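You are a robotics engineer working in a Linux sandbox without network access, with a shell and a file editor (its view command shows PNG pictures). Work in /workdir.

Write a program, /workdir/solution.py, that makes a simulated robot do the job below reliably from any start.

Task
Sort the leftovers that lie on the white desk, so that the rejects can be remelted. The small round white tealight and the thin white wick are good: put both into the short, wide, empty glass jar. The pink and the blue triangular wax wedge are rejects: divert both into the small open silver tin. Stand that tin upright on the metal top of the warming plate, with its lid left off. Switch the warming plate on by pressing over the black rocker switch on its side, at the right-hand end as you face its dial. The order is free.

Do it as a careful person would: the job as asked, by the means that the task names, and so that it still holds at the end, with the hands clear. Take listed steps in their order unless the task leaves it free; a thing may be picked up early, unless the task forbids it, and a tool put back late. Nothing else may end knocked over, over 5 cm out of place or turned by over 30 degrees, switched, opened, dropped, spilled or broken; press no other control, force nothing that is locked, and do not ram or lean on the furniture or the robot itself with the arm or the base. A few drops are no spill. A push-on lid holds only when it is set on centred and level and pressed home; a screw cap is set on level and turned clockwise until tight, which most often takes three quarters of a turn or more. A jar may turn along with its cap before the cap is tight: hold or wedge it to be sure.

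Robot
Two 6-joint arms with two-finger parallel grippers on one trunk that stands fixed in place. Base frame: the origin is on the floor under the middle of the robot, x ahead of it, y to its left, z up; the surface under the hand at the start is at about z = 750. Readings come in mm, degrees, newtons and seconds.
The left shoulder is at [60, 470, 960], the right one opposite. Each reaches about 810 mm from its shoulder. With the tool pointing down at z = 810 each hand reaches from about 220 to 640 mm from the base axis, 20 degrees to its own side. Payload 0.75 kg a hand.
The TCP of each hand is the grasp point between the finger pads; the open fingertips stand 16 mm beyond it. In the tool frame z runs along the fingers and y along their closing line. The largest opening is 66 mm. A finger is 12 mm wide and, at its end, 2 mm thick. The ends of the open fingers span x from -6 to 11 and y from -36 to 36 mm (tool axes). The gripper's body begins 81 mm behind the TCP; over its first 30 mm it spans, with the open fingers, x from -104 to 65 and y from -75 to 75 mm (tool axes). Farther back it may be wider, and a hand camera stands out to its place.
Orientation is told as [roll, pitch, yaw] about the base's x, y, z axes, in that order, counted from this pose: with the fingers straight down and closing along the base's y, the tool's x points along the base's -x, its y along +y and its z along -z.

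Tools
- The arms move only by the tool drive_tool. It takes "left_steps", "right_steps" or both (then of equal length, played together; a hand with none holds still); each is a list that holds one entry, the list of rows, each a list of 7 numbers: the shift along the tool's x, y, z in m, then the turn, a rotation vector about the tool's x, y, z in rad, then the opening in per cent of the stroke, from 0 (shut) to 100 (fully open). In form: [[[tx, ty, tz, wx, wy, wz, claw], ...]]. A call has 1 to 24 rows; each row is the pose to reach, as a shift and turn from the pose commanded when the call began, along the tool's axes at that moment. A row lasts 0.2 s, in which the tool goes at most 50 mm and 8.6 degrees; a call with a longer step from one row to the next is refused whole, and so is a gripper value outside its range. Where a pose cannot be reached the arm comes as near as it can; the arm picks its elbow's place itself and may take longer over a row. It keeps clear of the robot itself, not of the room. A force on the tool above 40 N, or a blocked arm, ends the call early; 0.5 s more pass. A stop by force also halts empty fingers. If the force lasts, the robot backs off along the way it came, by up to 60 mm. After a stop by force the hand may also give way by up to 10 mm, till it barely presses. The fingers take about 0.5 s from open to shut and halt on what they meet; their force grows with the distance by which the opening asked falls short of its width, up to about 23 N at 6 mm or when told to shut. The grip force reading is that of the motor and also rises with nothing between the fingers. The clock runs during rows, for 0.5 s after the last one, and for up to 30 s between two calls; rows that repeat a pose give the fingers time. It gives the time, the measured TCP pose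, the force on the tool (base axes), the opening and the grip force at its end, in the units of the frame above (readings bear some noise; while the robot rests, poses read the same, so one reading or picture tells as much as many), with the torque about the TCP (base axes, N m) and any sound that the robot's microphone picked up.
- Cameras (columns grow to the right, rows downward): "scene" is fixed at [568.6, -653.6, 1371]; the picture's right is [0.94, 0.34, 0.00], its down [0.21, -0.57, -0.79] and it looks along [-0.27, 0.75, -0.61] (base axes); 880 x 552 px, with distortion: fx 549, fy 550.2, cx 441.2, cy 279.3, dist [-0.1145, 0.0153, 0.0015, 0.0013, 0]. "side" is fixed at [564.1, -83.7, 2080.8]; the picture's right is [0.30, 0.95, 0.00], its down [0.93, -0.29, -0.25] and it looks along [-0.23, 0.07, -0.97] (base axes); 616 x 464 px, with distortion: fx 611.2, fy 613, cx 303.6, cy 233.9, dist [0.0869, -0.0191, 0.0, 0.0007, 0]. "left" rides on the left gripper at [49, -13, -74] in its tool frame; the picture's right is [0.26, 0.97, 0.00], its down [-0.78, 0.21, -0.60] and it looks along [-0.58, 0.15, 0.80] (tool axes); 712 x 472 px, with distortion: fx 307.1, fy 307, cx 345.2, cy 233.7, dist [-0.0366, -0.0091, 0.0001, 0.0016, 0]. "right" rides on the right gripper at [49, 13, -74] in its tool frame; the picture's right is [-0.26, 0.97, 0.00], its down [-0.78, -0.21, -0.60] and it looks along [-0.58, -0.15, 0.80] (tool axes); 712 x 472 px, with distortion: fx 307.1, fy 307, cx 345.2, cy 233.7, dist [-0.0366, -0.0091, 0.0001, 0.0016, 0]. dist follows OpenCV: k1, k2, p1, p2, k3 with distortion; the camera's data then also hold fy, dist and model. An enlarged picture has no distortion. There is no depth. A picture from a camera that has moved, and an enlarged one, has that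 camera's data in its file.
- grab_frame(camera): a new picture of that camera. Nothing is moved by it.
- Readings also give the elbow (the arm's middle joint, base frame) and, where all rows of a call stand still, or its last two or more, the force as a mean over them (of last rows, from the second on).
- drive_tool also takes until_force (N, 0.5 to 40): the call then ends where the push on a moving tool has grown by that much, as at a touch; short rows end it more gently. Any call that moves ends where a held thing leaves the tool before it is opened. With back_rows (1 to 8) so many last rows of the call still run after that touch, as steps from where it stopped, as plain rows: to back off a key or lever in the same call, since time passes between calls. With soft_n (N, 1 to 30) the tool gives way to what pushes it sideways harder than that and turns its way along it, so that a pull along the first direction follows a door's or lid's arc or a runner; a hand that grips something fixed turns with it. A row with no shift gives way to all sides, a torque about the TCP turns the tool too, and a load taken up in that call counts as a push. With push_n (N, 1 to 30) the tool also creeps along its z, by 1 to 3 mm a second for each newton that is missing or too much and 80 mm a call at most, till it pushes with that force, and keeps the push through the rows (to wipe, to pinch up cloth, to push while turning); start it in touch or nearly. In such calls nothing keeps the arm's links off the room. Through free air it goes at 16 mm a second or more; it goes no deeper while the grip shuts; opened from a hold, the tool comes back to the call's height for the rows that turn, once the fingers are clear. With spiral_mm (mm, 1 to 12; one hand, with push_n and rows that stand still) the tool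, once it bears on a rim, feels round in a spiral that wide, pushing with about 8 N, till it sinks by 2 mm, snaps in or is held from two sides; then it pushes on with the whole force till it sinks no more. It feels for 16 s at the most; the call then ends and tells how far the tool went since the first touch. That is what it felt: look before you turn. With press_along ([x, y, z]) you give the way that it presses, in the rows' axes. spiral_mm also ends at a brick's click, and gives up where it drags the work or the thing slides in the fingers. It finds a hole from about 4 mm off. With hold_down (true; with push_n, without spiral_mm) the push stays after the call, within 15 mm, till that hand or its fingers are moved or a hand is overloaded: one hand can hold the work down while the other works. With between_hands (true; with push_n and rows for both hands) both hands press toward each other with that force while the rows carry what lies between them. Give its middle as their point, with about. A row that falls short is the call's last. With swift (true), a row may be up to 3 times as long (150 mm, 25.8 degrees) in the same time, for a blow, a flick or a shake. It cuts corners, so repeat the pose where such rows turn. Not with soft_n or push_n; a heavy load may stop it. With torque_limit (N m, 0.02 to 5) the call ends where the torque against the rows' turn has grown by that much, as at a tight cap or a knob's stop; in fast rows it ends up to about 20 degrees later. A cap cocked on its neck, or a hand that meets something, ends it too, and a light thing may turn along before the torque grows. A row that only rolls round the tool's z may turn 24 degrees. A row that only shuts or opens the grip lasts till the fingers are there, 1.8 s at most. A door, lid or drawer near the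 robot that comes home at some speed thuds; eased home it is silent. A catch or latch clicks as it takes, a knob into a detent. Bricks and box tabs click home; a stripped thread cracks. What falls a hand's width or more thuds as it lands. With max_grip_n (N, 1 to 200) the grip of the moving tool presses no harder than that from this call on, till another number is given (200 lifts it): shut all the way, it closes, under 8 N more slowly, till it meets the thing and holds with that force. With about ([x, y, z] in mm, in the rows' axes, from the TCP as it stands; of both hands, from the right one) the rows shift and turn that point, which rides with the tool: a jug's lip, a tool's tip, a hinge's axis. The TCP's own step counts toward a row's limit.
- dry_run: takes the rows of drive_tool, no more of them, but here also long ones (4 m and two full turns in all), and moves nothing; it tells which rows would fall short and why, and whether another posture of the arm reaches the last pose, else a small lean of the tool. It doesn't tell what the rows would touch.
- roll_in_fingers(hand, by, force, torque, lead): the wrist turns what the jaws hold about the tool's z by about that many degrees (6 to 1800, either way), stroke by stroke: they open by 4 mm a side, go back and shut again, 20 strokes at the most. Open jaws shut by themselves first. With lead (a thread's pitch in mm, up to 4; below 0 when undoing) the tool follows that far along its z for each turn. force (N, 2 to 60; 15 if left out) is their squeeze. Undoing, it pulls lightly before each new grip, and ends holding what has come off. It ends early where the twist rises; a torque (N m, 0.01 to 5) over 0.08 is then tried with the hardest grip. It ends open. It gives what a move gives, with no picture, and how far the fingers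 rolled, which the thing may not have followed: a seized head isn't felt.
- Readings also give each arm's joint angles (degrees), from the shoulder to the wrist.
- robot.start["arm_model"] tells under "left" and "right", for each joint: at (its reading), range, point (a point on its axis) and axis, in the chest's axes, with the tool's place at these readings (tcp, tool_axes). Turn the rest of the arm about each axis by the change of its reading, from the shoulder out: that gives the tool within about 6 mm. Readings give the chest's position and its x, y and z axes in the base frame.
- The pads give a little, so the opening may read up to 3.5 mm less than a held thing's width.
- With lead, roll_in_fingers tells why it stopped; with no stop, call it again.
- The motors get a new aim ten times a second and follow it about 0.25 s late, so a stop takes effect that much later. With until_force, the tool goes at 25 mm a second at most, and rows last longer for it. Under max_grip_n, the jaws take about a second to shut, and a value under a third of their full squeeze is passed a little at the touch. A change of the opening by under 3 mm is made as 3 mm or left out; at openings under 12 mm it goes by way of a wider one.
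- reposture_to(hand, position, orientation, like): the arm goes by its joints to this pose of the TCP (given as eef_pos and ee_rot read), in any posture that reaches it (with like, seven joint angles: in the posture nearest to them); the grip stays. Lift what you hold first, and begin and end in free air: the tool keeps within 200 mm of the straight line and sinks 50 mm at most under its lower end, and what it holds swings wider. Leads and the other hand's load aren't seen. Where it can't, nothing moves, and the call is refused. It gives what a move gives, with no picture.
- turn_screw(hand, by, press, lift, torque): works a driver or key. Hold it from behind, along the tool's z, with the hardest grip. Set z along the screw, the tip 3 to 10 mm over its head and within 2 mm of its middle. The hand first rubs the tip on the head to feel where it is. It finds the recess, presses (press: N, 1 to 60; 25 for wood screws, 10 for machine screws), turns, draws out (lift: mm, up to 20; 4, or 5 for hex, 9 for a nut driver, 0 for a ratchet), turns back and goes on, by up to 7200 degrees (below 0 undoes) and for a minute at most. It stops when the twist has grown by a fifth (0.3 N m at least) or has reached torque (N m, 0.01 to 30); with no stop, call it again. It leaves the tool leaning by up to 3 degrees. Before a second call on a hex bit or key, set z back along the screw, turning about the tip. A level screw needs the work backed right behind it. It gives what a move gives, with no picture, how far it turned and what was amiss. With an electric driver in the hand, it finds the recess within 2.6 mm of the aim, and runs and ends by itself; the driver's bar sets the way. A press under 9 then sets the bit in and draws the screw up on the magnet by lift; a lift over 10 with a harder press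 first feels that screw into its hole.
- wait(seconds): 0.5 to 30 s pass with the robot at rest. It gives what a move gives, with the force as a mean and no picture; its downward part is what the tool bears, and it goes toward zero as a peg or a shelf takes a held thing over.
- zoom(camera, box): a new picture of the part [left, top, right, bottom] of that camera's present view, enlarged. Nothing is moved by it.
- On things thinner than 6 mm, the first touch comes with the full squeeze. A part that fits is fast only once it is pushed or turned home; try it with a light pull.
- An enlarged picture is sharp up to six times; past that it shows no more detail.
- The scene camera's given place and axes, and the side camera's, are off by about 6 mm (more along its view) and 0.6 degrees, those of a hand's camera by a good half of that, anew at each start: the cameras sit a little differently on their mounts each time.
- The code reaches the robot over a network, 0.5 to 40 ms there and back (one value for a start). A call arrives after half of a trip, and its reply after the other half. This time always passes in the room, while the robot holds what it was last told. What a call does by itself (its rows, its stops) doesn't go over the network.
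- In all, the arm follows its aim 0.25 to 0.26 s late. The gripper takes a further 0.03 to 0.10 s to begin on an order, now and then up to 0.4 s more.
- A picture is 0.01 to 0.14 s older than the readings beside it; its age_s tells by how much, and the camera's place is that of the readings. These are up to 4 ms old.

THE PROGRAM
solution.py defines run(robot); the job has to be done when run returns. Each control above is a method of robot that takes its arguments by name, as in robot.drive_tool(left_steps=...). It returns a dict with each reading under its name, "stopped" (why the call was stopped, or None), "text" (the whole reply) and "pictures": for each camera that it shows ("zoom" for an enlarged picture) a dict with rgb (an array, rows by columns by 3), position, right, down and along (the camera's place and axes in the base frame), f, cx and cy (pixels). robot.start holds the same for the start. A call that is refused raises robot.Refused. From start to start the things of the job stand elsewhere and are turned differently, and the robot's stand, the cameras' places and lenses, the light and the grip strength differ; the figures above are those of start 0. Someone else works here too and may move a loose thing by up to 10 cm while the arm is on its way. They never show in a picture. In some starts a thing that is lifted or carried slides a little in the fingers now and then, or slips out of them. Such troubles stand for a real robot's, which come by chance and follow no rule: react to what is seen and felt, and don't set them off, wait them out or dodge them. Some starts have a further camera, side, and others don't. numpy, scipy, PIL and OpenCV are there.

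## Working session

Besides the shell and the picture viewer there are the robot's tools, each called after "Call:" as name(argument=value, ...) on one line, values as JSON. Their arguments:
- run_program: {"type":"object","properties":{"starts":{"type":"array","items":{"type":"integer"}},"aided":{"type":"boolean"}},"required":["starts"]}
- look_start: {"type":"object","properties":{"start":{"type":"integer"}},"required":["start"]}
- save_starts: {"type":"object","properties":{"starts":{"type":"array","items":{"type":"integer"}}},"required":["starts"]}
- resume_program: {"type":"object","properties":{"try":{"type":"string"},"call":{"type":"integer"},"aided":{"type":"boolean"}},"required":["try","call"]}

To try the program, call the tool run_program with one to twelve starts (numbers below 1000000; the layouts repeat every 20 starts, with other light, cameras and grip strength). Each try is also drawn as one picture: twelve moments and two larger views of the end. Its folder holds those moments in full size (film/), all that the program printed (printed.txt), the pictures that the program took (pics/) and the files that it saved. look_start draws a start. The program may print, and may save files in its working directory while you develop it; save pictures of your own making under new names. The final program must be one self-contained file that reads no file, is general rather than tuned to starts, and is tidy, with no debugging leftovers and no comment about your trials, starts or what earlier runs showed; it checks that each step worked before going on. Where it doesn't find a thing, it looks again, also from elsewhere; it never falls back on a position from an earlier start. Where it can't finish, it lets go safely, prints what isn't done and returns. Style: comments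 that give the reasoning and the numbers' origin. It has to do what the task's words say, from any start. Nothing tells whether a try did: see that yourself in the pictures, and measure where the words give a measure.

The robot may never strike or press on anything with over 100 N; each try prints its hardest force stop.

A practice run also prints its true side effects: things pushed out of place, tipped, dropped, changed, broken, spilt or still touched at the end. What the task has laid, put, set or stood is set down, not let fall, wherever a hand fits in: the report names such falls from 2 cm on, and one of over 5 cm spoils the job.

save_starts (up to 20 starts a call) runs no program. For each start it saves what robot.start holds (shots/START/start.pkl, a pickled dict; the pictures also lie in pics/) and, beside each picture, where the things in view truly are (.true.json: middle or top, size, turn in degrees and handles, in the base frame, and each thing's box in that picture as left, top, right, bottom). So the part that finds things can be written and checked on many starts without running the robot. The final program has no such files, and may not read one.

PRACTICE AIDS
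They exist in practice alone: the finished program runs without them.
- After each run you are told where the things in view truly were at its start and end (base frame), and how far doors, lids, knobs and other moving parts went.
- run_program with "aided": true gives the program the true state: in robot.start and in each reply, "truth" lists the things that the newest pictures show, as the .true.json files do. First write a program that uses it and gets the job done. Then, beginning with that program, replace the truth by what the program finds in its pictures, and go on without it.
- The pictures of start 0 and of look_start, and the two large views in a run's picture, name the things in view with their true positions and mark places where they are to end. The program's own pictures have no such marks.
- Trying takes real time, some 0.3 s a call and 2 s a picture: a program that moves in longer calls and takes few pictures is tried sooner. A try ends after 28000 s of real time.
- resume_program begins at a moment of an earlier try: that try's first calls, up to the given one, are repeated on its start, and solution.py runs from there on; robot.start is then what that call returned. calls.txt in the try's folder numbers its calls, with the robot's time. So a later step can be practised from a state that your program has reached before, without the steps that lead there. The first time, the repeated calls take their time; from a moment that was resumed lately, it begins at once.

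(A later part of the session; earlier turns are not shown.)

```bash
cd /workdir && cat src/g_find.py src/h_plan.py
```

```text
# ------------------------------------------------------------------------------------------
# Finding things. Every view is redrawn from above at the height of the edge that is sought,
# so one outline fits all cameras, and what lies at another height does not add up.
# ------------------------------------------------------------------------------------------

def circle(radius, z, count=24):
    angles = np.linspace(0, 2 * np.pi, count, endpoint=False)
    return np.column_stack([radius * np.cos(angles), radius * np.sin(angles), np.full(count, float(z))])


# Outlines in each thing's own frame, whose origin lies under its middle where it stands.
# A wedge's tip points along y; the wick's tab is at its -x end.
WEDGE = np.array([[3, 19.5], [-3, 19.5], [-13.3, -5.5], [-12.3, -7], [-17.5, -19.3],
                  [17.5, -19.3], [12.3, -7], [13.3, -5.5]])
WICK_TAB, WICK_END = np.array([-55.0, 0, 7.3]), np.array([55.0, 0, 1.3])
# The round things' sharp edges: the radii at each height.
RINGS = {"tin": {50: (29.5, 32.7), 40: (35.0,)}, "jar": {88: (36.5, 39.8), 4: (38.3,)},
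         "lid": {11: (35.4,)}, "tealight": {16: (19.0,)}}


class Sighting(NamedTuple):
    place: Pose
    score: float


class Area(NamedTuple):
    """Where to search: a box on a level, at step mm to the pixel, and outside of some solids."""
    low: np.ndarray
    high: np.ndarray
    level: float = DESK
    step: float = 1.0
    solids: tuple = ()

    def round(self, middle, reach, step):
        return self._replace(low=middle[:2] - reach, high=middle[:2] + reach, step=step)

    def gather(self, views, z, measure):
        """A measure of the views' sheets at z above the level, summed; and how many saw each place."""
        size = np.ceil((self.high - self.low) / self.step).astype(int)
        total, count = np.zeros((*size, 2), np.float32), np.zeros(size, np.float32)
        for view in views:
            shown = np.argwhere(view.sheet(self.low, self.high, self.level + z, 8 * self.step).seen) * 8
            if len(shown) < 6:
                continue
            first, last = np.maximum(shown.min(axis=0) - 8, 0), np.minimum(shown.max(axis=0) + 8, size)
            sheet = view.sheet(self.low + self.step * first, self.low + self.step * (last - 0.5),
                               self.level + z, self.step)
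            total[first[0]:last[0], first[1]:last[1]] += measure(sheet) * sheet.seen[..., None]
            count[first[0]:last[0], first[1]:last[1]] += sheet.seen
        return total, count

    def best(self, score, yaw=0.0, rim=0.0):
        """The highest peak of a map over this area, no nearer than rim to its border."""
        spots, heights = peaks(score, 7 / self.step, 0.0)
        spots = at_height(self.low + self.step * spots, self.level)
        good = np.all((spots[:, :2] > self.low + rim) & (spots[:, :2] < self.high - rim), axis=1)
        for solid in self.solids:
            good &= solid.beside(spots) > 8
        if not good.any():
            return Sighting(ORIGIN, 0.0)
        return Sighting(Pose(spots[good][0], rot_z(yaw)), float(heights[good][0]))


def strongest(sightings):
    return max(sightings, key=lambda sighting: sighting.score)


def smooth(image, sigma):
    return cv2.GaussianBlur(np.asarray(image, np.float32), (0, 0), sigma)


def disc(radius):
    return cv2.getStructuringElement(cv2.MORPH_ELLIPSE, (2 * round(radius) + 1,) * 2)


def correlate(image, kernel):
    return cv2.filter2D(np.asarray(image, np.float32), -1, kernel, borderType=cv2.BORDER_CONSTANT)


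def edge_field(sheet):
    """The sharp edges' directions as cosine and sine of twice the angle, each about 1 strong.

    Glass and metal are darker or lighter than the desk as the light falls, so neither the
    sign nor the size of an edge counts.
    """
    tone = smooth(cv2.log(sheet.rgb + 15), 0.7)
    dx, dy = (cv2.Sobel(tone, -1, *order, scale=1 / (8 * sheet.step)) for order in ((0, 1), (1, 0)))
    xx, yy, xy = (cv2.transform(part, np.full((1, 3), 1 / 3)) for part in (dx * dx, dy * dy, dx * dy))
    grain = 3 * np.median((xx + yy)[sheet.seen][::7]) + 0.006 ** 2
    gain = sheet.seen / (cv2.dilate(xx + yy, disc(1 / sheet.step)) + grain)
    field = np.dstack([(xx - yy) * gain, 2 * xy * gain]).astype(np.float32)
    # Soft shadows give the same direction over a broad band, which this takes out.
    return 3 * (field - smooth(field, 2.5 / sheet.step))


def stencil(outlines, step):
    """Closed outlines drawn for correlation: two planes like an edge field's, and their weight."""
    half = int(max(np.abs(outline).max() for outline in outlines) / step) + 5
    planes = np.zeros((2 * half + 1, 2 * half + 1, 3), np.float32)
    for outline in outlines:
        for a, b in zip(outline, np.roll(outline, 1, axis=0)):
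            length, twice = np.linalg.norm(b - a), np.radians(2 * bearing(b - a))
            points = np.linspace(a, b, int(3 * length / step) + 2)
            cells = tuple(np.rint(points / step + half).astype(int).T)
            np.add.at(planes, cells, np.array([-np.cos(twice), -np.sin(twice), 1]) * length / len(points))
    return smooth(planes * len(outlines) / planes[..., 2].sum(), 0.5 / step)


@functools.lru_cache(maxsize=32)
def ring_stencil(radii, step):
    return stencil([circle(radius, 0, 90)[:, :2] for radius in radii], step)


@functools.lru_cache(maxsize=256)
def wedge_stencil(yaw, step):
    return stencil([WEDGE @ rot_z(yaw)[:2, :2].T], step)


def match(field, count, planes):
    """How well an outline fits at each place, and how much of it is seen there."""
    fit = correlate(field[..., 0], planes[..., 0]) + correlate(field[..., 1], planes[..., 1])
    return np.array([fit, correlate(count, planes[..., 2])])


def ring_map(name, views, area):
    fit, seen = sum(match(*area.gather(views, z, edge_field), ring_stencil(radii, area.step))
                    for z, radii in RINGS[name].items())
    # A short arc, or one view among many, fits all sorts of things: what is not seen counts against.
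    return fit / (seen + (0.15 + 0.1 * len(views)) * sum(map(len, RINGS[name].values())))


def tints(sheet):
    """Red over green and green over blue as logarithms, counted from the desk's own tint."""
    tone = cv2.log(smooth(sheet.rgb, 0.7) + 15)
    bright = tone[sheet.seen][::7]
    tone -= np.median(bright[bright[:, 1] >= np.percentile(bright[:, 1], 60)], axis=0)
    return tone[..., 0] - tone[..., 1], tone[..., 1] - tone[..., 2]


def wax_colours(sheet):
    """0 to 1: how like the pink and the blue wax each pixel is.

    Wood is as red as the pink but yellower, and the heat gun is far redder.
    """
    red, yellow = tints(sheet)
    return np.dstack([np.clip((depth - 1.5 * np.abs(yellow) - 0.03) / 0.1, 0, 1) * (depth < 0.75)
                      for depth in (red, -red)])


def wax_map(name, views, area, z=6.0):
    colours, count = area.gather(views, z, wax_colours)
    return colours[..., int(name == "blue wedge")] / (count + 0.1)


def find_wedge(name, views, area):
    """First by its colour, which fills a spot but little of what lies round it; then by its outline."""
    colour = wax_map(name, views, area)
    blob = area.best(smooth(colour, 7 / area.step) - smooth(colour, 21 / area.step))
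    if blob.score < 0.15:
        return Sighting(ORIGIN, 0.0)
    near = area.round(blob.place.p, 40, 0.5)
    field, count = near.gather(views, 6.0, edge_field)
    maps = ((match(field, count, wedge_stencil(yaw, 0.5)), yaw) for yaw in range(0, 360, 3))
    return strongest(near.best(fit / (seen + 0.25), yaw, 27) for (fit, seen), yaw in maps)


def thin_lines(sheet):
    """Two maps: of thin lines yellower or darker than the light ground beside them, and of dark spots."""
    brush, broad = disc(3.5 / sheet.step), np.ones((2 * int(10 / sheet.step) + 1,) * 2)
    shade, yellow = cv2.log(smooth(sheet.rgb[..., 2], 0.7) + 15), sum(tints(sheet))
    ground = cv2.morphologyEx(shade, cv2.MORPH_CLOSE, brush)
    # The gap between the plank and the desk shows the floor as a thin yellow line, too.
    light = ground > np.percentile(shade[sheet.seen][::7], 80) - 0.7
    light = cv2.erode(np.uint8(light), brush, borderValue=0)
    lines = 0
    for sign, least in ((ground - shade, 0.04), (cv2.morphologyEx(yellow, cv2.MORPH_TOPHAT, brush), 0.02)):
        grain = np.median(sign[sheet.seen][::7])
        lines = lines + 0.5 * np.tanh((sign - grain) / (least + 3 * grain))
    return np.dstack([lines * light, np.tanh(cv2.morphologyEx(shade, cv2.MORPH_BLACKHAT, broad) / 0.3)])


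@functools.lru_cache(maxsize=512)
def wick_stencil(yaw, step):
    """The wick's line less the bare desk beside it and beyond its ends; and the line alone."""
    half = int(66 / step)
    grid = step * (np.moveaxis(np.indices((2 * half + 1,) * 2), 0, -1) - half)
    along, across = np.abs(np.moveaxis(grid @ rot_z(yaw)[:2, :2], -1, 0))
    line = np.exp(-0.5 * (across / max(1.1, step)) ** 2)
    within, beyond = line * (along < 55), line * (np.abs(along - 60) < 5)
    beside = np.exp(-0.5 * ((across - 8) / 2) ** 2) * (along < 45)
    return np.dstack([(within - beyond) / within.sum() - beside / beside.sum(), within / within.sum()]).astype(np.float32)


def fit_wick(views, area, yaws, rim=0.0):
    """The best fit of the wick's line at one of these turns; which end is the tab is left open."""
    lines, count = area.gather(views, 4.3, thin_lines)
    lines = lines[..., 0] / np.maximum(count, 1)
    stencils = ((wick_stencil(yaw, area.step), yaw) for yaw in yaws)
    return strongest(area.best(correlate(lines, planes[..., 0]) / (0.3 + 0.7 * correlate(count > 0, planes[..., 1])),
                               yaw, rim) for planes, yaw in stencils)


def wick_near(views, area, place):
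    """The wick, if it lies within 25 mm and 14 degrees of this place."""
    yaw = round(bearing(place.R[:, 0]))
    return fit_wick(views, area.round(place.p, 90, 0.7), range(yaw - 14, yaw + 15), 65)


def find_wick(views, area):
    rough = fit_wick(views, area._replace(step=1.5), range(0, 180, 4))
    place, score = wick_near(views, area, rough.place) if rough.score else rough
    near = area.round(place.p, 80, 1.0)
    dark, count = near.gather(views, WICK_TAB[2], thin_lines)
    dark = dark[..., 1] / np.maximum(count, 1)

    def tab_at(end):
        # The tab is a grey disc of 14 mm; the free end has bare desk on both sides.
        points = place.place([[end * x, y, 0] for x in range(50, 61) for y in (-6, -5, -4, -3, 3, 4, 5, 6)])
        return sample(dark, (points[:, :2] - near.low)[:, ::-1]).mean()

    return Sighting(place if tab_at(-1) > tab_at(1) else Pose(place.p, place.R @ rot_z(180)), score)


def find(name, views, area):
    if name in RINGS:
        return area.best(ring_map(name, views, area))
    return find_wick(views, area) if name == "wick" else find_wedge(name, views, area)

# ------------------------------------------------------------------------------------------
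# Choosing how to take a thing and how to let it go
# ------------------------------------------------------------------------------------------

# Points on each thing, in its own frame.
BODIES = {
    "tealight": np.vstack([circle(19, 0), circle(19, 16)]),
    "wick": np.vstack([np.linspace(WICK_TAB, WICK_END, 23), WICK_TAB + circle(7, 0, 8)[:, ::-1]]),
    "pink wedge": np.vstack([at_height(WEDGE, 0), at_height(WEDGE, 6)]),
    "blue wedge": np.vstack([at_height(WEDGE, 0), at_height(WEDGE, 6)]),
    "tin": np.vstack([circle(36, 0), circle(36, 38), circle(32, 50)]),
    "jar": np.vstack([circle(40, 0), circle(40, 88)]),
    "lid": np.vstack([circle(36, 0), circle(36, 11)]),
}


class Vessel(NamedTuple):
    inner: float        # the radius at which the fingers meet the mouth
    rim: float          # above its foot
    depth: float        # how far below the rim a thing may be held, over what already lies in there


VESSELS = {"jar": Vessel(34.5, 88.0, 62.0), "tin": Vessel(28.6, 50.0, 33.0)}
# How much wider than a thing the fingers open to let it go, and the room left beside them then.
LET_GO = {"tealight": (3.0, 0.0), "wick": (9.0, 3.0), "pink wedge": (5.0, 1.2), "blue wedge": (5.0, 1.2)}


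def solid_of(name, place):
    body = BODIES[name]
    top = place.p[2] + body[:, 2].max()
    if name == "wick":
        return Slab(place, (-56, 56), (-5, 5), top)
    return Drum(place.p, np.hypot(*body.T[:2]).max(), top)


def tool_axes(yaw, lean=0.0, tilt=0.0):
    """The fingers close square to the heading yaw and point lean degrees from down toward it.

    A tilt about that heading makes one finger lower than the other.
    """
    return rot_z(yaw) @ rot_x(tilt) @ TOOL_DOWN @ rot_y(-lean)


def tips_at(point, axes):
    return Pose(np.asarray(point, float) - axes @ TIP, axes)


def backed(pose, distance):
    return pose.moved(-distance * pose.R[:, 2])


class Grip(NamedTuple):
    tool: Pose          # in the thing's frame
    lean: float
    width: float        # of the thing between the fingers
    opening: float      # of the fingers on the way there
    cost: float


LEANS = (0, 10, -10, 20, -20, 28, 36, 44)


def grips(name):
    """All the ways to take a thing. A lean costs something but lets an arm reach farther."""
    def grip(x, y, z, yaw, lean, width, spare, cost=0.0, tilt=0.0):
        # Leaning or tilting lowers one corner of the tips; that corner is kept at z.
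        axes = tool_axes(yaw, lean, tilt)
        drop = ((TIP - finger_section(0, width + spare, 1)) @ axes[2], (TIP - finger_section(0, width + spare, -1)) @ axes[2])
        cost += 0.3 * abs(lean) + 0.8 * abs(tilt) + 0.8 * (18 - spare)
        return Grip(tips_at([x, y, z + np.max(drop)], axes), lean, width, width + spare, cost)

    if name == "tealight":
        # By its top 5 mm, so that it hangs as far as can be into the jar.
        return [grip(0, 0, 11 - abs(lean) / 10, yaw, lean, 38, spare)
                for yaw, lean, spare in itertools.product(range(0, 360, 15), LEANS, (18, 10))]
    if name == "tin":
        # Too wide for the fingers, so by the wall of its neck, one finger inside.
        return [grip(*(side * 31 * heading(yaw + 90))[:2], 39, yaw, lean, 2, 18)
                for yaw, lean, side in itertools.product(range(0, 360, 15), LEANS, (-1, 1))]
    if name == "wick":
        # Near the free end, the fingers pointing toward the tab: that is part of the turn
        # which brings the wick upright over the jar.
        # Close beside the plank the hand has to tilt away from it.
        return [grip(x, 0, 0.3, yaw, lean * sign, 2.5, 12 if tilt else 18,
                     0.4 * abs(lean - 25) - 0.3 * abs(lean) + 0.3 * abs(x - (14 if tilt else 28)), tilt)
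                for x, lean, (yaw, sign), tilt in itertools.product(
                    (28, 40, 14, 0, -14), (35, 25, 15, 5, -5, -15, -25), ((180, 1), (0, -1)),
                    (0, 12, -12, 20, -20, 28, -28))]
    # A wedge: one finger flat on a side, the other on the corner opposite.
    lines = [(0, 0, 0, 39, 0), (-2.1, -12.0, -69.5, 34.5, 6), (2.1, -12.0, 69.5, 34.5, 6)]
    return [grip(x, y, 0.3, yaw + flip + twist, lean, width, spare, cost + abs(twist) / 2)
            for (x, y, yaw, width, cost), flip, twist, lean, spare
            in itertools.product(lines, (0, 180), (0, -10, 10), LEANS, (18, 10))]


def strain(arm, poses, points, solids):
    """How awkward these tool poses are; infinite if one is out of reach or touches a solid."""
    q = arm.joints_for(poses[0])
    if q is None or any(arm.joints_for(pose) is None for pose in poses[1:]):
        return np.inf
    gap = clearance(np.array([pose.place(points) for pose in poses]), solids)
    if gap < 3 or poses[0].place(HAND_BODY)[:, 2].min() < DESK + 10:
        return np.inf
    return (0.5 * max(0, 58 - q[2]) + 0.3 * max(0, 30 - q[4]) + 0.05 * abs(q[3]) + 0.02 * abs(q[5])
            + 1.5 * max(0, 14 - gap))


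def deepest(points, axes, vessel, margin):
    """Where the TCP is, from the middle of the rim, when these tool points are deepest in a vessel.

    The fingers are wedges and stop at the rim long before their tips are down.
    """
    shifts = np.arange(-70, 70.1, 2)[:, None] * unit(np.cross(axes[:, 1], UP))
    turned = points @ axes.T
    outside = np.linalg.norm(turned[None, :, :2] + shifts[:, None, :2], axis=2) > vessel.inner - margin
    height = np.maximum(np.where(outside, 1 - turned[:, 2], -np.inf).max(axis=1),
                        -vessel.depth - turned[:, 2].min())
    best = np.nonzero(height < height.min() + 0.4)[0]
    best = best[len(best) // 2]
    return shifts[best] + UP * height[best]


class Release(NamedTuple):
    """A tool pose, counted from the middle of a vessel's rim or from where a thing is to stand."""
    tool: Pose
    cost: float


def fine_fingers(opening):
    return np.vstack([finger_section(up, opening, side) for up in range(0, 60) for side in (-1, 1)])


def releases_into(name, grip, vessel):
    """The ways to hold a thing so gripped low in a vessel. The lower it is, the less it falls."""
    load = grip.tool.local(BODIES[name])
    wider, margin = LET_GO[name]
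    points = np.vstack([fine_fingers(grip.width + wider), HAND_BODY, load])
    if name == "wick":
        # Tab first and steep enough to go in: it is longer than the jar is wide.
        sign = np.sign(load[0, 0])
        leans = [(grip.lean + sign * steep, 0.5 * (70 - steep)) for steep in (70, 62, 55, 50)]
    else:
        leans = [(lean, 0.6 * abs(lean - grip.lean)) for lean in LEANS if abs(lean - grip.lean) <= 20]
    out = []
    for lean, cost in leans:
        axes = tool_axes(0, lean)
        tool = Pose(deepest(points, axes, vessel, margin), axes)
        hang = tool.place(load)[:, 2]
        if abs(lean) <= 60 and hang.mean() < (-5 if name == "wick" else 0):
            low = hang.min() if name == "wick" else hang.mean()
            out.append(Release(tool, cost + 0.2 * abs(lean) + low))
    least = min((release.cost for release in out), default=0)
    return [Release(Pose(np.zeros(3), rot_z(yaw)).then(tool), cost - least)
            for (tool, cost), yaw in itertools.product(out, range(0, 360, 15))]


def releases_level(grip):
    """The ways to set a thing so gripped down as it stood: any turn about the upright."""
    return [Release(Pose(np.zeros(3), rot_z(yaw)).then(grip.tool), 0.0) for yaw in range(0, 360, 15)]


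def cheapest(options, extra_cost):
    """The option with the least sum of its own cost and the extra one, and that sum."""
    best, least = None, np.inf
    for option in sorted(options, key=lambda option: option.cost):
        if option.cost >= least:
            break
        total = option.cost + extra_cost(option)
        if total < least:
            best, least = option, total
    return best, least


# The rocker in the plate's frame: where its raised upper half is pressed.
ROCKER = np.array([161.5, 9.5, -51.0])


class Press(NamedTuple):
    tool: Pose          # in the plate's frame, just touching the rocker
    cost: float


def presses():
    """The ways to touch the rocker with a corner of the shut fingertips.

    Square to the plate's end is best, but the switch is at the limit of the right arm's reach,
    and pointing more along the arm makes it longer.
    """
    tip = np.vstack([finger_section(0, 0, side) for side in (-1, 1)])
    out = []
    for skew, lean in itertools.product((0, 10, 20, 30, 40, 50), (35, 45, 55, 62, 70)):
        axes = tool_axes(180 - skew, lean)
        corners = tip @ axes.T
        first = corners[corners[:, 0] < corners[:, 0].min() + 1].mean(axis=0)
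        out.append(Press(Pose(ROCKER - first, axes), 0.25 * skew + 0.3 * abs(lean - 45)))
    return out
```

```bash
cd /workdir && cat src/i_job.py; cat e_truth.py
```

```text
# ------------------------------------------------------------------------------------------
# The job
# ------------------------------------------------------------------------------------------

HOVER = 65.0        # from this far back along the tool the camera sees a thing whole, above the fingers
HIGH_HOVER = 100.0  # and from this far its neighbours too
GOES_INTO = {"tealight": "jar", "wick": "jar", "pink wedge": "tin", "blue wedge": "tin"}
AREA = np.array([[185.0, -440.0], [690.0, 440.0]])      # the part of the desk that is searched
TILES = [(300, -280), (300, 0), (300, 280), (540, -260), (540, -20)]     # and the fixed cameras' parts of it
# Where each hand looks down at it: x, y and the lean toward +x. Each sees a strip across the desk.
OVERVIEWS = {"left": [(240, 260, -5), (390, 260, 0), (400, 30, 12), (240, 30, -3)],
             "right": [(240, -250, -5), (400, -250, 0), (560, -230, 18), (300, -40, 3)]}


class Job:
    def __init__(self, robot):
        self.robot = robot
        self.arms = [Arm(robot, side) for side in ("left", "right")]
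        self.cameras = [FixedCamera(robot, name) for name in ("scene", "side") if name in robot.start["pictures"]]
        self.plate = None
        self.places = {}        # where things were last seen standing
        self.done = set()
        self.held = None        # (arm, name, grip)

    def solids(self, without=None):
        solids = [PLANK] + (plate_solids(self.plate) if self.plate else [])
        solids += [solid_of(name, place) for name, place in self.places.items() if name != without]
        if "wick" in self.done and "jar" in self.places:
            solids.append(Drum(self.places["jar"].p, 55, 868.0))
        return solids

    def overviews(self):
        """Pictures of the whole desk, from the fixed cameras and from each free hand."""
        free = [arm for arm in self.arms if not len(arm.load)]
        for arm in free:
            self.rest(arm)
        views = [camera.look(circle(165, DESK, 8) + [x, y, 0], 1.0)
                 for camera in self.cameras for x, y in TILES]
        for arm in free:
            arm.claw = STROKE
            for x, y, lean in OVERVIEWS[arm.side]:
                axes = rot_y(-lean) @ tool_axes(arm.chain.sign * 15)
                pose = backed(tips_at([x, y, DESK], axes), 290)
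                arm.travel(pose, self.solids(), 45)
                views.append(arm.look())
            self.rest(arm)
        return views

    def move(self, arm, pose, within=None, without=None):
        """Bring one arm somewhere while the other rests."""
        for other in self.arms:
            if other is not arm:
                self.rest(other)
        arm.travel(pose, self.solids(without), 20 if len(arm.load) else 35, within)

    def rest(self, arm):
        if np.linalg.norm(arm.pose.p - arm.rest_pose().p) > 30:
            arm.travel(arm.rest_pose(), self.solids(), 40)

    # Planning -----------------------------------------------------------------------------

    def target(self, name):
        """The point that a thing's releases are counted from."""
        if name == "tin":
            return self.plate.p
        return self.places[GOES_INTO[name]].p + UP * VESSELS[GOES_INTO[name]].rim

    def plan_release(self, arm, name, grip, spot=None):
        """The best release at the thing's goal or, given a spot, on the desk there."""
        target, vessel = self.target(name) if spot is None else spot, GOES_INTO.get(name) if spot is None else None
        options = releases_into(name, grip, VESSELS[vessel]) if vessel else releases_level(grip)
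        points = gripper_points(grip.opening)
        solids = [solid for solid in self.solids(vessel) if apart(getattr(solid, "centre", ORIGIN.p), target) > 1]

        def extra(release):
            pose = release.tool.moved(target)
            poses = [pose, pose.moved(45 * UP)] + ([self.lookout(pose, target, name)] if vessel else [])
            return strain(arm, poses, points, solids)

        return cheapest(options, extra)

    @staticmethod
    def lookout(release, rim, name):
        """The pose from which the loaded hand checks the vessel."""
        return backed(tips_at(rim, release.R), 115 if name == "wick" else HOVER)

    def plan(self, name, arms=None):
        """The arm and the grip for a thing, and a spot on the desk if it must change hands there."""
        place, solids = self.places[name], self.solids(name)
        spots = [None] + self.free_spots(name)
        for spot in spots:
            best = []
            for arm in arms or self.arms:
                onward = {}

                def extra(grip):
                    pose = place.then(grip.tool)
                    cost = strain(arm, [pose, backed(pose, 30), backed(pose, HIGH_HOVER), pose.moved(40 * UP)],
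                                  gripper_points(grip.opening), solids)
                    # Grips that hold the thing alike are released alike.
                    alike = tuple(np.round(grip.tool.local(np.zeros(3)) / 4)) + (grip.lean,)
                    if cost < np.inf and alike not in onward:
                        onward[alike] = self.plan_release(arm, name, grip, spot)[1]
                    return cost + onward.get(alike, np.inf)

                grip, cost = cheapest(grips(name), extra)
                best.append((cost, arm.side, arm, grip))
            cost, _, arm, grip = min(best)
            if grip:
                return arm, grip, spot
        raise Failed(f"no hand fits round the {name} where it lies")

    def free_spots(self, name):
        """A few bare places on the desk, the most open and those that both arms reach first."""
        solids, need = self.solids(name), np.hypot(*BODIES[name].T[:2]).max() + 15
        spots = [np.array([x, y, DESK]) for x in range(250, 471, 20) for y in range(-260, 261, 20)]
        room = [clearance(spot, solids, need + 45) for spot in spots]
        chosen = []
        for spot, gap in sorted(zip(spots, room), key=lambda pair: 0.2 * apart(pair[0], [300, 0]) - pair[1]):
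            if gap > need and len(chosen) < 4 and all(apart(spot, other) > 70 for other in chosen):
                chosen.append(spot)
        return chosen

    # Handling -----------------------------------------------------------------------------

    def approach(self, name):
        """Bring a hand over a thing and make sure that it is still there."""
        for _ in range(4):
            if name not in self.places:
                self.seek(name)
            arm, grip, spot = self.plan(name)
            arm.claw = grip.opening
            planned = self.places[name]
            self.move(arm, backed(planned.then(grip.tool), HIGH_HOVER))
            if self.spot(arm, name) and not has_moved(planned, self.places[name], 6):
                planned = self.places[name]
                arm.slide(backed(planned.then(grip.tool), 22), within=1.5)
                if self.spot(arm, name) and not has_moved(planned, self.places[name], 4):
                    return arm, grip, spot
                arm.slide(backed(arm.pose, HIGH_HOVER - 22))
        raise Failed(f"the {name} was not where the hand looked for it")

    def touch(self, arm, pose, way=-UP, beyond=8.0):
        """Move the tool along a way to about this pose, till something stops it.

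        The arm gives 1 to 2 N for each mm that it is held back, so steps of 2 mm are gentle.
        """
        arm.slide(pose.moved(-6 * way), 8, within=1.5)
        arm.slide(pose.moved(-3 * way))
        force, lag = arm.force @ way, (pose.p - arm.pose.p) @ way - 3
        for depth in np.arange(0, beyond + 0.1, 2):
            arm.slide(pose.moved(depth * way), onward=True)
            held_back = (pose.p - arm.pose.p) @ way + depth - min(lag, 1)
            if held_back > 3 or (held_back > 1 and force - arm.force @ way > 3.5):
                break

    def pick(self, name):
        arm, grip, spot = self.approach(name)
        pose = self.places[name].then(grip.tool)
        if name in ("tealight", "tin"):
            arm.slide(pose, 8, within=1.5)
        else:
            self.touch(arm, pose)
            # Tilted fingers would leave the desk as they shut, so these keep pressing on it.
            if abs(pose.R[2, 1]) < 0.1:
                arm.ease()
        arm.grip(0)
        arm.load = grip.tool.local(BODIES[name])
        self.held = arm, name, grip
        del self.places[name]
        print(name, arm.side, "lean", grip.lean, "width", grip.width, "op", arm.opening, "err", (arm.pose.p - pose.p).round(1))
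        self.check_width()
        arm.slide(pose.moved(35 * UP), 8)
        self.check_hold()
        return spot

    def check_width(self):
        arm, name, grip = self.held
        # The pads give, so the opening reads less than the thing; shut on nothing it reads zero.
        if not max(grip.width - 7, 0.5) < arm.opening < grip.width + 4:
            raise Failed(f"the fingers are {arm.opening:.1f} mm apart on the {name}, not {grip.width:.0f}")

    def let_go(self, opening):
        arm = self.held[0]
        arm.grip(opening)
        arm.load, self.held = np.zeros((0, 3)), None

    def over_vessel(self):
        """Carry the held thing to just over its vessel; returns the pose to let it go at."""
        arm, name, grip = self.held
        vessel = GOES_INTO[name]
        for _ in range(5):
            if vessel not in self.places:
                self.seek(vessel)
            release, _ = self.plan_release(arm, name, grip)
            if release is None:
                raise Failed(f"the {arm.side} hand cannot bring the {name} to the {vessel}")
            planned, rim = self.places[vessel], self.target(name)
            self.move(arm, self.lookout(release.tool.moved(rim), rim, name))
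            self.check_hold()
            if not self.spot(arm, vessel) or has_moved(planned, self.places[vessel], 6):
                continue
            planned, rim = self.places[vessel], self.target(name)
            pose = release.tool.moved(rim)
            arm.travel(pose.moved(UP * (rim[2] + 12 - pose.place(arm.points())[:, 2].min())),
                       self.solids(), 15, within=1.2)
            if self.spot(arm, vessel) and not has_moved(planned, self.places[vessel], 4):
                return release.tool.moved(self.target(name))
        raise Failed(f"the {vessel} was not where the hand looked for it")

    def put_in(self):
        arm, name, grip = self.held
        pose = self.over_vessel()
        self.check_width()
        arm.slide(pose.moved(UP), 7)
        print("release lean %.0f" % np.degrees(np.arccos(-pose.R[2, 2])), "low", arm.pose.place(arm.load)[:, 2].min().round(1), "err", (arm.pose.p - pose.p).round(1))
        width = arm.opening
        self.let_go(width + 1.5 + LET_GO[name][0])
        if name == "wick":
            arm.slide(backed(arm.pose, 30), 8)
        else:
            # Fingers that have opened against the rim would lift the vessel, so they shut a
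            # little before they rise. If they cannot, the thing is still between them.
            arm.grip(width - 12)
            if arm.opening > width - 6:
                arm.slide(arm.pose.moved(5 * UP))
                arm.grip(width + 8)
                arm.grip(width - 12)
        arm.slide(arm.pose.moved(45 * UP), 10)
        return arm

    def set_down(self, spot=None):
        """Stand the held thing on the plate, or on the desk at the spot."""
        arm, name, grip = self.held
        release, _ = self.plan_release(arm, name, grip, spot)
        if release is None:
            raise Failed(f"the {arm.side} hand cannot set the {name} down")
        pose = release.tool.moved(self.target(name) if spot is None else spot)
        self.move(arm, pose.moved(22 * UP))
        self.check_hold()
        self.touch(arm, pose)
        arm.ease()
        place = pose.then(grip.tool.inverse())
        self.let_go(grip.opening)
        arm.slide(arm.pose.moved(30 * UP), 8)
        self.places[name] = place
        return arm

    def deliver(self, name):
        for _ in range(3):
            spot = self.pick(name)
            if spot is None:
                arm = self.set_down() if name == "tin" else self.put_in()
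                return self.check_delivered(arm, name)
            self.set_down(spot)

    def recover(self):
        """After a mishap: stand a thing that is still held on the desk, and lift the hands clear."""
        if self.held:
            arm, name, grip = self.held
            print("recover", name, arm.opening, arm.pose.p.round())
            if arm.opening > 0.5 and arm.pose.place(arm.load)[:, 2].min() > DESK + 12:
                try:
                    arm.feel()
                    self.check_width()
                    arm.slide(arm.pose.moved(15 * UP))
                    self.set_down(self.free_spots(name)[0])
                except (Failed, IndexError) as trouble:
                    print(trouble)
            if self.held:
                self.let_go(grip.opening)
        for arm in self.arms:
            if arm.pose.p[2] < 960:
                arm.slide(backed(arm.pose, 25), 8)
                arm.slide(arm.pose.moved(30 * UP))

    def switch_on(self):
        arm, pose = self.plan_press()
        inward = -self.plate.R[:, 0]
        arm.claw = 0.0
        self.move(arm, backed(pose, HOVER), within=1.5)
        pose = pose.moved(self.find_switch(arm))
        arm.slide(pose.moved(-9 * inward), 10, within=1.2)
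        arm.slide(pose.moved(-5 * inward))
        arm.heard = ""
        # The rocker snaps over within 3 mm; 8 allows for all errors and presses with under 10 N.
        for depth in range(-2, 9, 2):
            arm.slide(pose.moved(depth * inward), onward=True)
            if "click" in arm.heard:
                break
        print("press", depth, self.plate.R.T @ (arm.pose.p - pose.p), "click" in arm.heard)
        arm.slide(pose.moved(-15 * inward), 8)
        arm.slide(backed(pose, HOVER))
        self.check_lamp(arm)

    def attempt(self, name):
        for _ in range(4):
            try:
                self.switch_on() if name == "switch" else self.deliver(name)
                self.done.add(name)
                return
            except Failed as trouble:
                print(f"{name}: {trouble}")
                self.recover()

    def plan_press(self):
        arm, points = self.arms[1], gripper_points(0.0)
        behind_tips = points[points[:, 2] < TIP[2] - 14]

        def extra(press):
            pose = self.plate.then(press.tool)
            return strain(arm, [pose, backed(pose, HOVER), pose.moved(-6 * self.plate.R[:, 0])], behind_tips, self.solids())

        press, _ = cheapest(presses(), extra)
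        if press is None:
            raise Failed("the right hand cannot reach the switch")
        return arm, self.plate.then(press.tool)


def has_moved(before, after, distance):
    return apart(before.p, after.p) > distance or np.linalg.norm(to_rotvec(before.R.T @ after.R)) > 1.5 * distance

import pickle,time
np.set_printoptions(precision=1,suppress=True,linewidth=200)
NAMES={'tealight':'tealight','empty candle jar':'jar','waxed wick':'wick','candle tin':'tin','candle tin lid':'lid'}
class Spy:
    def __init__(s,robot): s.r=robot;s.start=robot.start;s.T={};s.raw={};s.W={};s.note(robot.start);s.last=None
    def note(s,r):
        W=[t for t in r.get('truth',[]) if t['name']=='wax wedge' and t['centre'][1]<550]
        if not s.W and len(W)==2: W.sort(key=lambda t:t['centre'][1]);s.W={'pink wedge':W[0],'blue wedge':W[1]}
        elif s.W and W:
            for perm in [min(itertools.permutations(s.W,len(W)),key=lambda pm:sum(np.linalg.norm(np.subtract(s.W[n]['centre'],t['centre']))**.5 for n,t in zip(pm,W)))]:
                for n,t in zip(perm,W): s.W[n]=t
        old=dict(s.T);s.T.update(s.W)
        for t in r.get('truth',[]):
            if t['name'] in NAMES: s.T[NAMES[t['name']]]=t
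            s.raw[t['name']+(' top' if 'top' in t else '')]=t
        for n,t in old.items():
            d=np.subtract(s.T[n]['centre'],t['centre'])
            if np.linalg.norm(d)>6 and s.job and n!=s.job.last_held and n not in s.job.done: print('  MOVED',n,d,'t',r.get('time_s'),[int(np.linalg.norm(a.pose.p-t['centre'])) for a in s.job.arms],'doing',s.job.doing)
    job=None
    def __getattr__(s,n):
        f=getattr(s.r,n)
        def g(**k):
            r=f(**k);s.note(r);s.last=r;CALLS.append((n,k,r.get('text'),s.job and [(tuple(a.command),a.claw) for a in s.job.arms]));return r
        return g
    def place(s,n):
        t=s.T[n];return Pose(at_height(t['centre'],DESK),rot_z(t['yaw'] if 'wedge' in n or n=='wick' else 0))
LOG=[];CALLS=[]
def keep(j,tag,v,arm=None):
    d=dict(v.__dict__,pose=tuple(v.pose),rgb=cv2.imencode('.png',v.rgb.astype(np.uint8))[1],free=cv2.imencode('.png',v.free)[1],grey=None)
    LOG.append(dict(tag=tag,view=d,T=dict(j.robot.T),plate=tuple(j.plate),arm=arm and (arm.side,tuple(arm.pose),arm.opening,arm.load),held=j.held and (j.held[1],tuple(j.held[2].tool)),done=set(j.done)));return v
class TruthJob(Job):
    last_held=doing=None
    def prepare(s):
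        s.robot.job=s
        for a in s.arms: a.mount,q=fit_mount(s.robot.start['pictures'][a.side],a.mount,a.opening)
        s.plate,S=calibrate(s.robot,s.arms,s.cameras)
        print('plate',s.plate.p-s.robot.raw['warming plate top']['top'],'%.1f'%bearing(s.plate.R[:,0]))
        for v in s.overviews(): keep(s,'survey',v)
        for n in s.robot.T: s.places[n]=s.robot.place(n)
    def pick(s,n):
        s.doing=n;s.last_held=None;return Job.pick(s,n)
    def check_width(s):
        s.last_held=s.held[1];Job.check_width(s)
    def seek(s,n):
        for v in s.overviews(): keep(s,'resurvey',v)
        print('  seek',n,s.robot.T[n]['centre'],s.robot.T[n]['tilt'])
        s.places[n]=s.robot.place(n)
    def spot(s,arm,n):
        keep(s,'spot '+n,arm.look(),arm);s.places[n]=s.robot.place(n);return True
    def check_hold(s):
        arm,n,g=s.held;s.check_width();keep(s,'hold '+n,arm.look(),arm);t=s.robot.T[n];c=arm.pose.then(g.tool.inverse()).place([0,0,t['size'][2]/2])
        e=(np.array(t['centre'])-c)@arm.pose.R
        if np.abs(e).max()>4: print('  hold',n,e,'tilt',t['tilt'],'op',arm.opening)
    def check_delivered(s,arm,n):
        v='tin' if n=='tin' else GOES_INTO[n];p=s.places[v].p;arm.claw=STROKE;yaw=bearing(p-arm.chain.shoulder)
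        for lean in (-8,10,25,40):
            g=backed(tips_at(p+UP*VESSELS[v].rim,tool_axes(yaw,lean)),HOVER+15)
            if arm.joints_for(g) is not None: s.move(arm,g);keep(s,'check '+n,arm.look(),arm);break
        t=s.robot.T[n];print('==',n,np.array(t['centre'])-(s.robot.T[v]['centre'] if n!='tin' else s.plate.p),t['tilt'])
        if n!='tin' and apart(t['centre'],s.robot.T[v]['centre'])>30: raise Failed('missed')
    def find_switch(s,arm):
        keep(s,'switch',arm.look(),arm);return np.zeros(3)
    def check_lamp(s,arm,tag='lamp on'):
        lamp=s.plate.place([-100,-83,-60]);s.move(arm,vantage(arm,lamp,*VANTAGES[0]));keep(s,tag,arm.look(lamp+np.array([[-50,-50,-50],[50,50,50]])),arm)
def run(robot):
    robot=Spy(robot);j=TruthJob(robot)
    try:
        j.prepare();j.check_lamp(j.arms[1],'lamp off')
        for n in ('tealight','wick','pink wedge','blue wedge','tin','switch'): j.attempt(n)
        for v in j.overviews(): keep(j,'final',v)
    finally: pickle.dump(LOG,open('log.pkl','wb'));pickle.dump(CALLS,open('calls.pkl','wb'))
```

```bash
cd /workdir && cat data.py t_surv.py t_spot.py t_lamp.py calls.py; ls runs; ls runs/016_start4; cat runs/016_start4/printed.txt
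```

```text
import pickle,glob,cv2,numpy as np
from lib import *
np.set_printoptions(precision=1,suppress=True,linewidth=200)
def load(run):
    L=pickle.load(open(f'runs/{run}/log.pkl','rb'))
    for d in L:
        v=View.__new__(View);v.__dict__.update(d['view']);v.pose=Pose(*v.pose)
        v.rgb=cv2.imdecode(v.rgb,1).astype(np.float32);v.free=cv2.imdecode(v.free,0);v.grey=v.rgb.mean(axis=2);d['view']=v;d['plate']=Pose(*d['plate'])
    return L
def save(f,ims,cols,size=None):
    ims=[np.clip(i,0,255).astype(np.uint8) for i in ims]
    ims=[np.dstack([i]*3) if i.ndim==2 else i for i in ims]
    size=size or ims[0].shape[1::-1]
    ims=[cv2.resize(i,size,interpolation=cv2.INTER_AREA) for i in ims]
    while len(ims)%cols: ims.append(np.zeros_like(ims[0]))
    cv2.imwrite(f,np.vstack([np.hstack(ims[i:i+cols]) for i in range(0,len(ims),cols)])[:,:,::-1])
def truth(d,n):
    t=d['T'][n];return Pose(at_height(t['centre'],DESK),rot_z(t['yaw']))
from data import *
import sys,time
from multiprocessing import Pool
cv2.setNumThreads(1)
def one(run):
    L=load(run);D=[d for d in L if d['tag']=='survey'];V=[d['view'] for d in D];T=D[0];o=run[9:];del L
    if MODE=='noside': V=V[:5]+V[-8:] if len(V) in(13,18) else V[:3]+V[-8:]
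    if MODE=='scene': V=V[:5] if len(V) in(13,18) else V[:3]
    if MODE=='hands': V=V[-8:]
    S=[PLANK]+plate_solids(T['plate']);t=time.process_time()
    for n in ('jar','tin','lid','tealight','pink wedge','blue wedge','wick'):
        A=Area(AREA[0],AREA[1],solids=tuple(S));p=truth(T,n);B=A._replace(solids=A.solids+(solid_of(n,p),))
        if n in RINGS: M=ring_map(n,V,A);a,b=A.best(M),B.best(M)
        else: a,b=find(n,V,A),find(n,V,B)
        S.append(solid_of(n,p))
        dy=(bearing(a.place.R[:,0])-bearing(p.R[:,0])+180)%360-180
        o+=f' | {n[:3]} {apart(a.place.p,p.p):.0f}'+('' if n in RINGS else f' {dy:.0f}°')+f' {a.score:.2f}/{b.score:.2f}'
    return o+f' {time.process_time()-t:.0f}s'
MODE=sys.argv[1]
with Pool(2) as P: print('\n'.join(P.map(one,sys.argv[2:],1)))
from data import *
import sys,time
from multiprocessing import Pool
cv2.setNumThreads(1)
def one(run):
    L=load(run);o=run[9:];last=None
    for d in L:
        if not d['tag'].startswith('spot '): continue
        n=d['tag'][5:];p=truth(d,n);V=[d['view']];A=Area(AREA[0],AREA[1]).round(p.p,85,.5)
        if n=='wick': a=wick_near(V,A,p);b=wick_near(V,A,p.moved(p.R[:,1]*40))
        elif n in RINGS: M=ring_map(n,V,A);a=A.best(M);b=A._replace(solids=(Drum(p.p,4,0),)).best(M)
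        else: a=find(n,V,A);b=a._replace(score=0)
        dy=(bearing(a.place.R[:,0])-bearing(p.R[:,0])+180)%360-180;e=(a.place.p-p.p)[:2]
        o+=('\n   '+n[:4]+(' L' if d['held'] else '') if (n,bool(d['held']))!=last else '')+f' [{e[0]:.1f},{e[1]:.1f}]'+('' if n in RINGS else f' {dy:.0f}°')+f' {a.score:.2f}/{b.score:.2f}';last=(n,bool(d['held']))
    return o.replace('\n  ',' |')
with Pool(2) as P: print('\n'.join(P.map(one,sys.argv[1:],1)))
from data import *
import copy
def inframe(v,F):
    w=copy.copy(v);w.pose=F.inverse().then(v.pose);return w
ims=[];ims2=[]
for r in ('016_start4','016_start8','016_start13','016_start18','016_start22','013_start3'):
    L=load(r)
    for d in L:
        if d['tag'].startswith('lamp'):
            F=d['plate'].then(Pose(np.array([0,-81.,0]),np.array([[0,1,0],[0,0,-1],[-1,0,0.]])))   # rows down, cols along u
            s=inframe(d['view'],F).sheet([35,-135],[95,-45],0,.33);ims.append(s.rgb)
        if d['tag']=='switch':
            F=d['plate'].then(Pose(np.array([154.,0,0]),np.array([[0,0,1],[0,1,0],[-1,0,0.]])))
            s=inframe(d['view'],F).sheet([27,-23],[87,67],0,.33);ims.append(s.rgb*1.6)
save('/tmp/a.png',ims,6)
import pickle,sys,re,numpy as np
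C=pickle.load(open(sys.argv[1]+'/calls.pkl','rb'))
a,b=int(sys.argv[2]),int(sys.argv[3]);side=sys.argv[4] if len(sys.argv)>4 else 'right'
for i in range(a,b):
    n,k,t,cmd=C[i]
    if n in('zoom','grab_frame'): print(i+1,n);continue
    L=[l for l in t.split('\n') if not re.match(r'(left|right)_|chest|time_s',l)]
    g=lambda key:(re.search(side+'_'+key+r': (.*)',t) or [0,''])[1]
    c=C[i+1][3][side=='right'][0][0].round(1) if i+1<len(C) and C[i+1][3] else ''
    print(i+1,n[:5],'cmd',c,'pos',g('eef_pos'),'F',g('contact_force'),'q',g('joint angles'),' | '.join(L)[:300])
002_start13
003_start0
004_start0
005_start0
005_start13
005_start5
006_start0
006_start13
007_start0
008_start0
009_start0
010_start0
010_start6
011_start0
012_start0
013_start0
013_start1
013_start2
013_start3
014_start2
015_start2
016_start13
016_start18
016_start22
016_start4
016_start8
calls.pkl
calls.txt
film
film.png
log.pkl
pics
printed.txt
solution.py
plate [ 3.4 -5.5  0. ] -82.3
tealight right lean 0 width 38 op 36.5 err [-0.9 -0.6 -0.5]
release lean 0 low 803.7 err [-1.3 -0.8 -0.2]
== tealight [ -3.  -1. -29.] 0
wick right lean 15 width 2.5 op 1.6 err [ 1.   1.  -1.5]
  hold wick [-4.4  4.6 -1.6] tilt 23 op 1.4
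wick right lean 5 width 2.5 op 1.4 err [-1.6 -0.4 -1.2]
  hold wick [-0.9  5.7 -1.9] tilt 30 op 1.4
release lean 55 low 785.2 err [-0.3 -0.8  1.1]
== wick [  9. -12.  26.] 56
pink wedge left lean 0 width 39 op 38.1 err [-1.2  2.6 -0.6]
release lean 0 low 796.1 err [-1.   0.9  0.5]
== pink wedge [  0.   1. -18.] 0
blue wedge left lean 0 width 34.5 op 33.5 err [-0.3 -0.3 -0.3]
  hold blue wedge [5.1 0.5 0.1] tilt 4 op 33.5
release lean 0 low 800.5 err [ 0.1 -0.1  4.9]
== blue wedge [-11.  -1. -12.] 0
tin left lean 10 width 2 op 2.7 err [ 1.8 -0.7 -0.4]
  hold tin [ 4.7  5.6 -2.4] tilt 2 op 2.7
== tin [-5.4  5.5 25. ] 0
press 2 [-3.3  1.4  3.2] True
```

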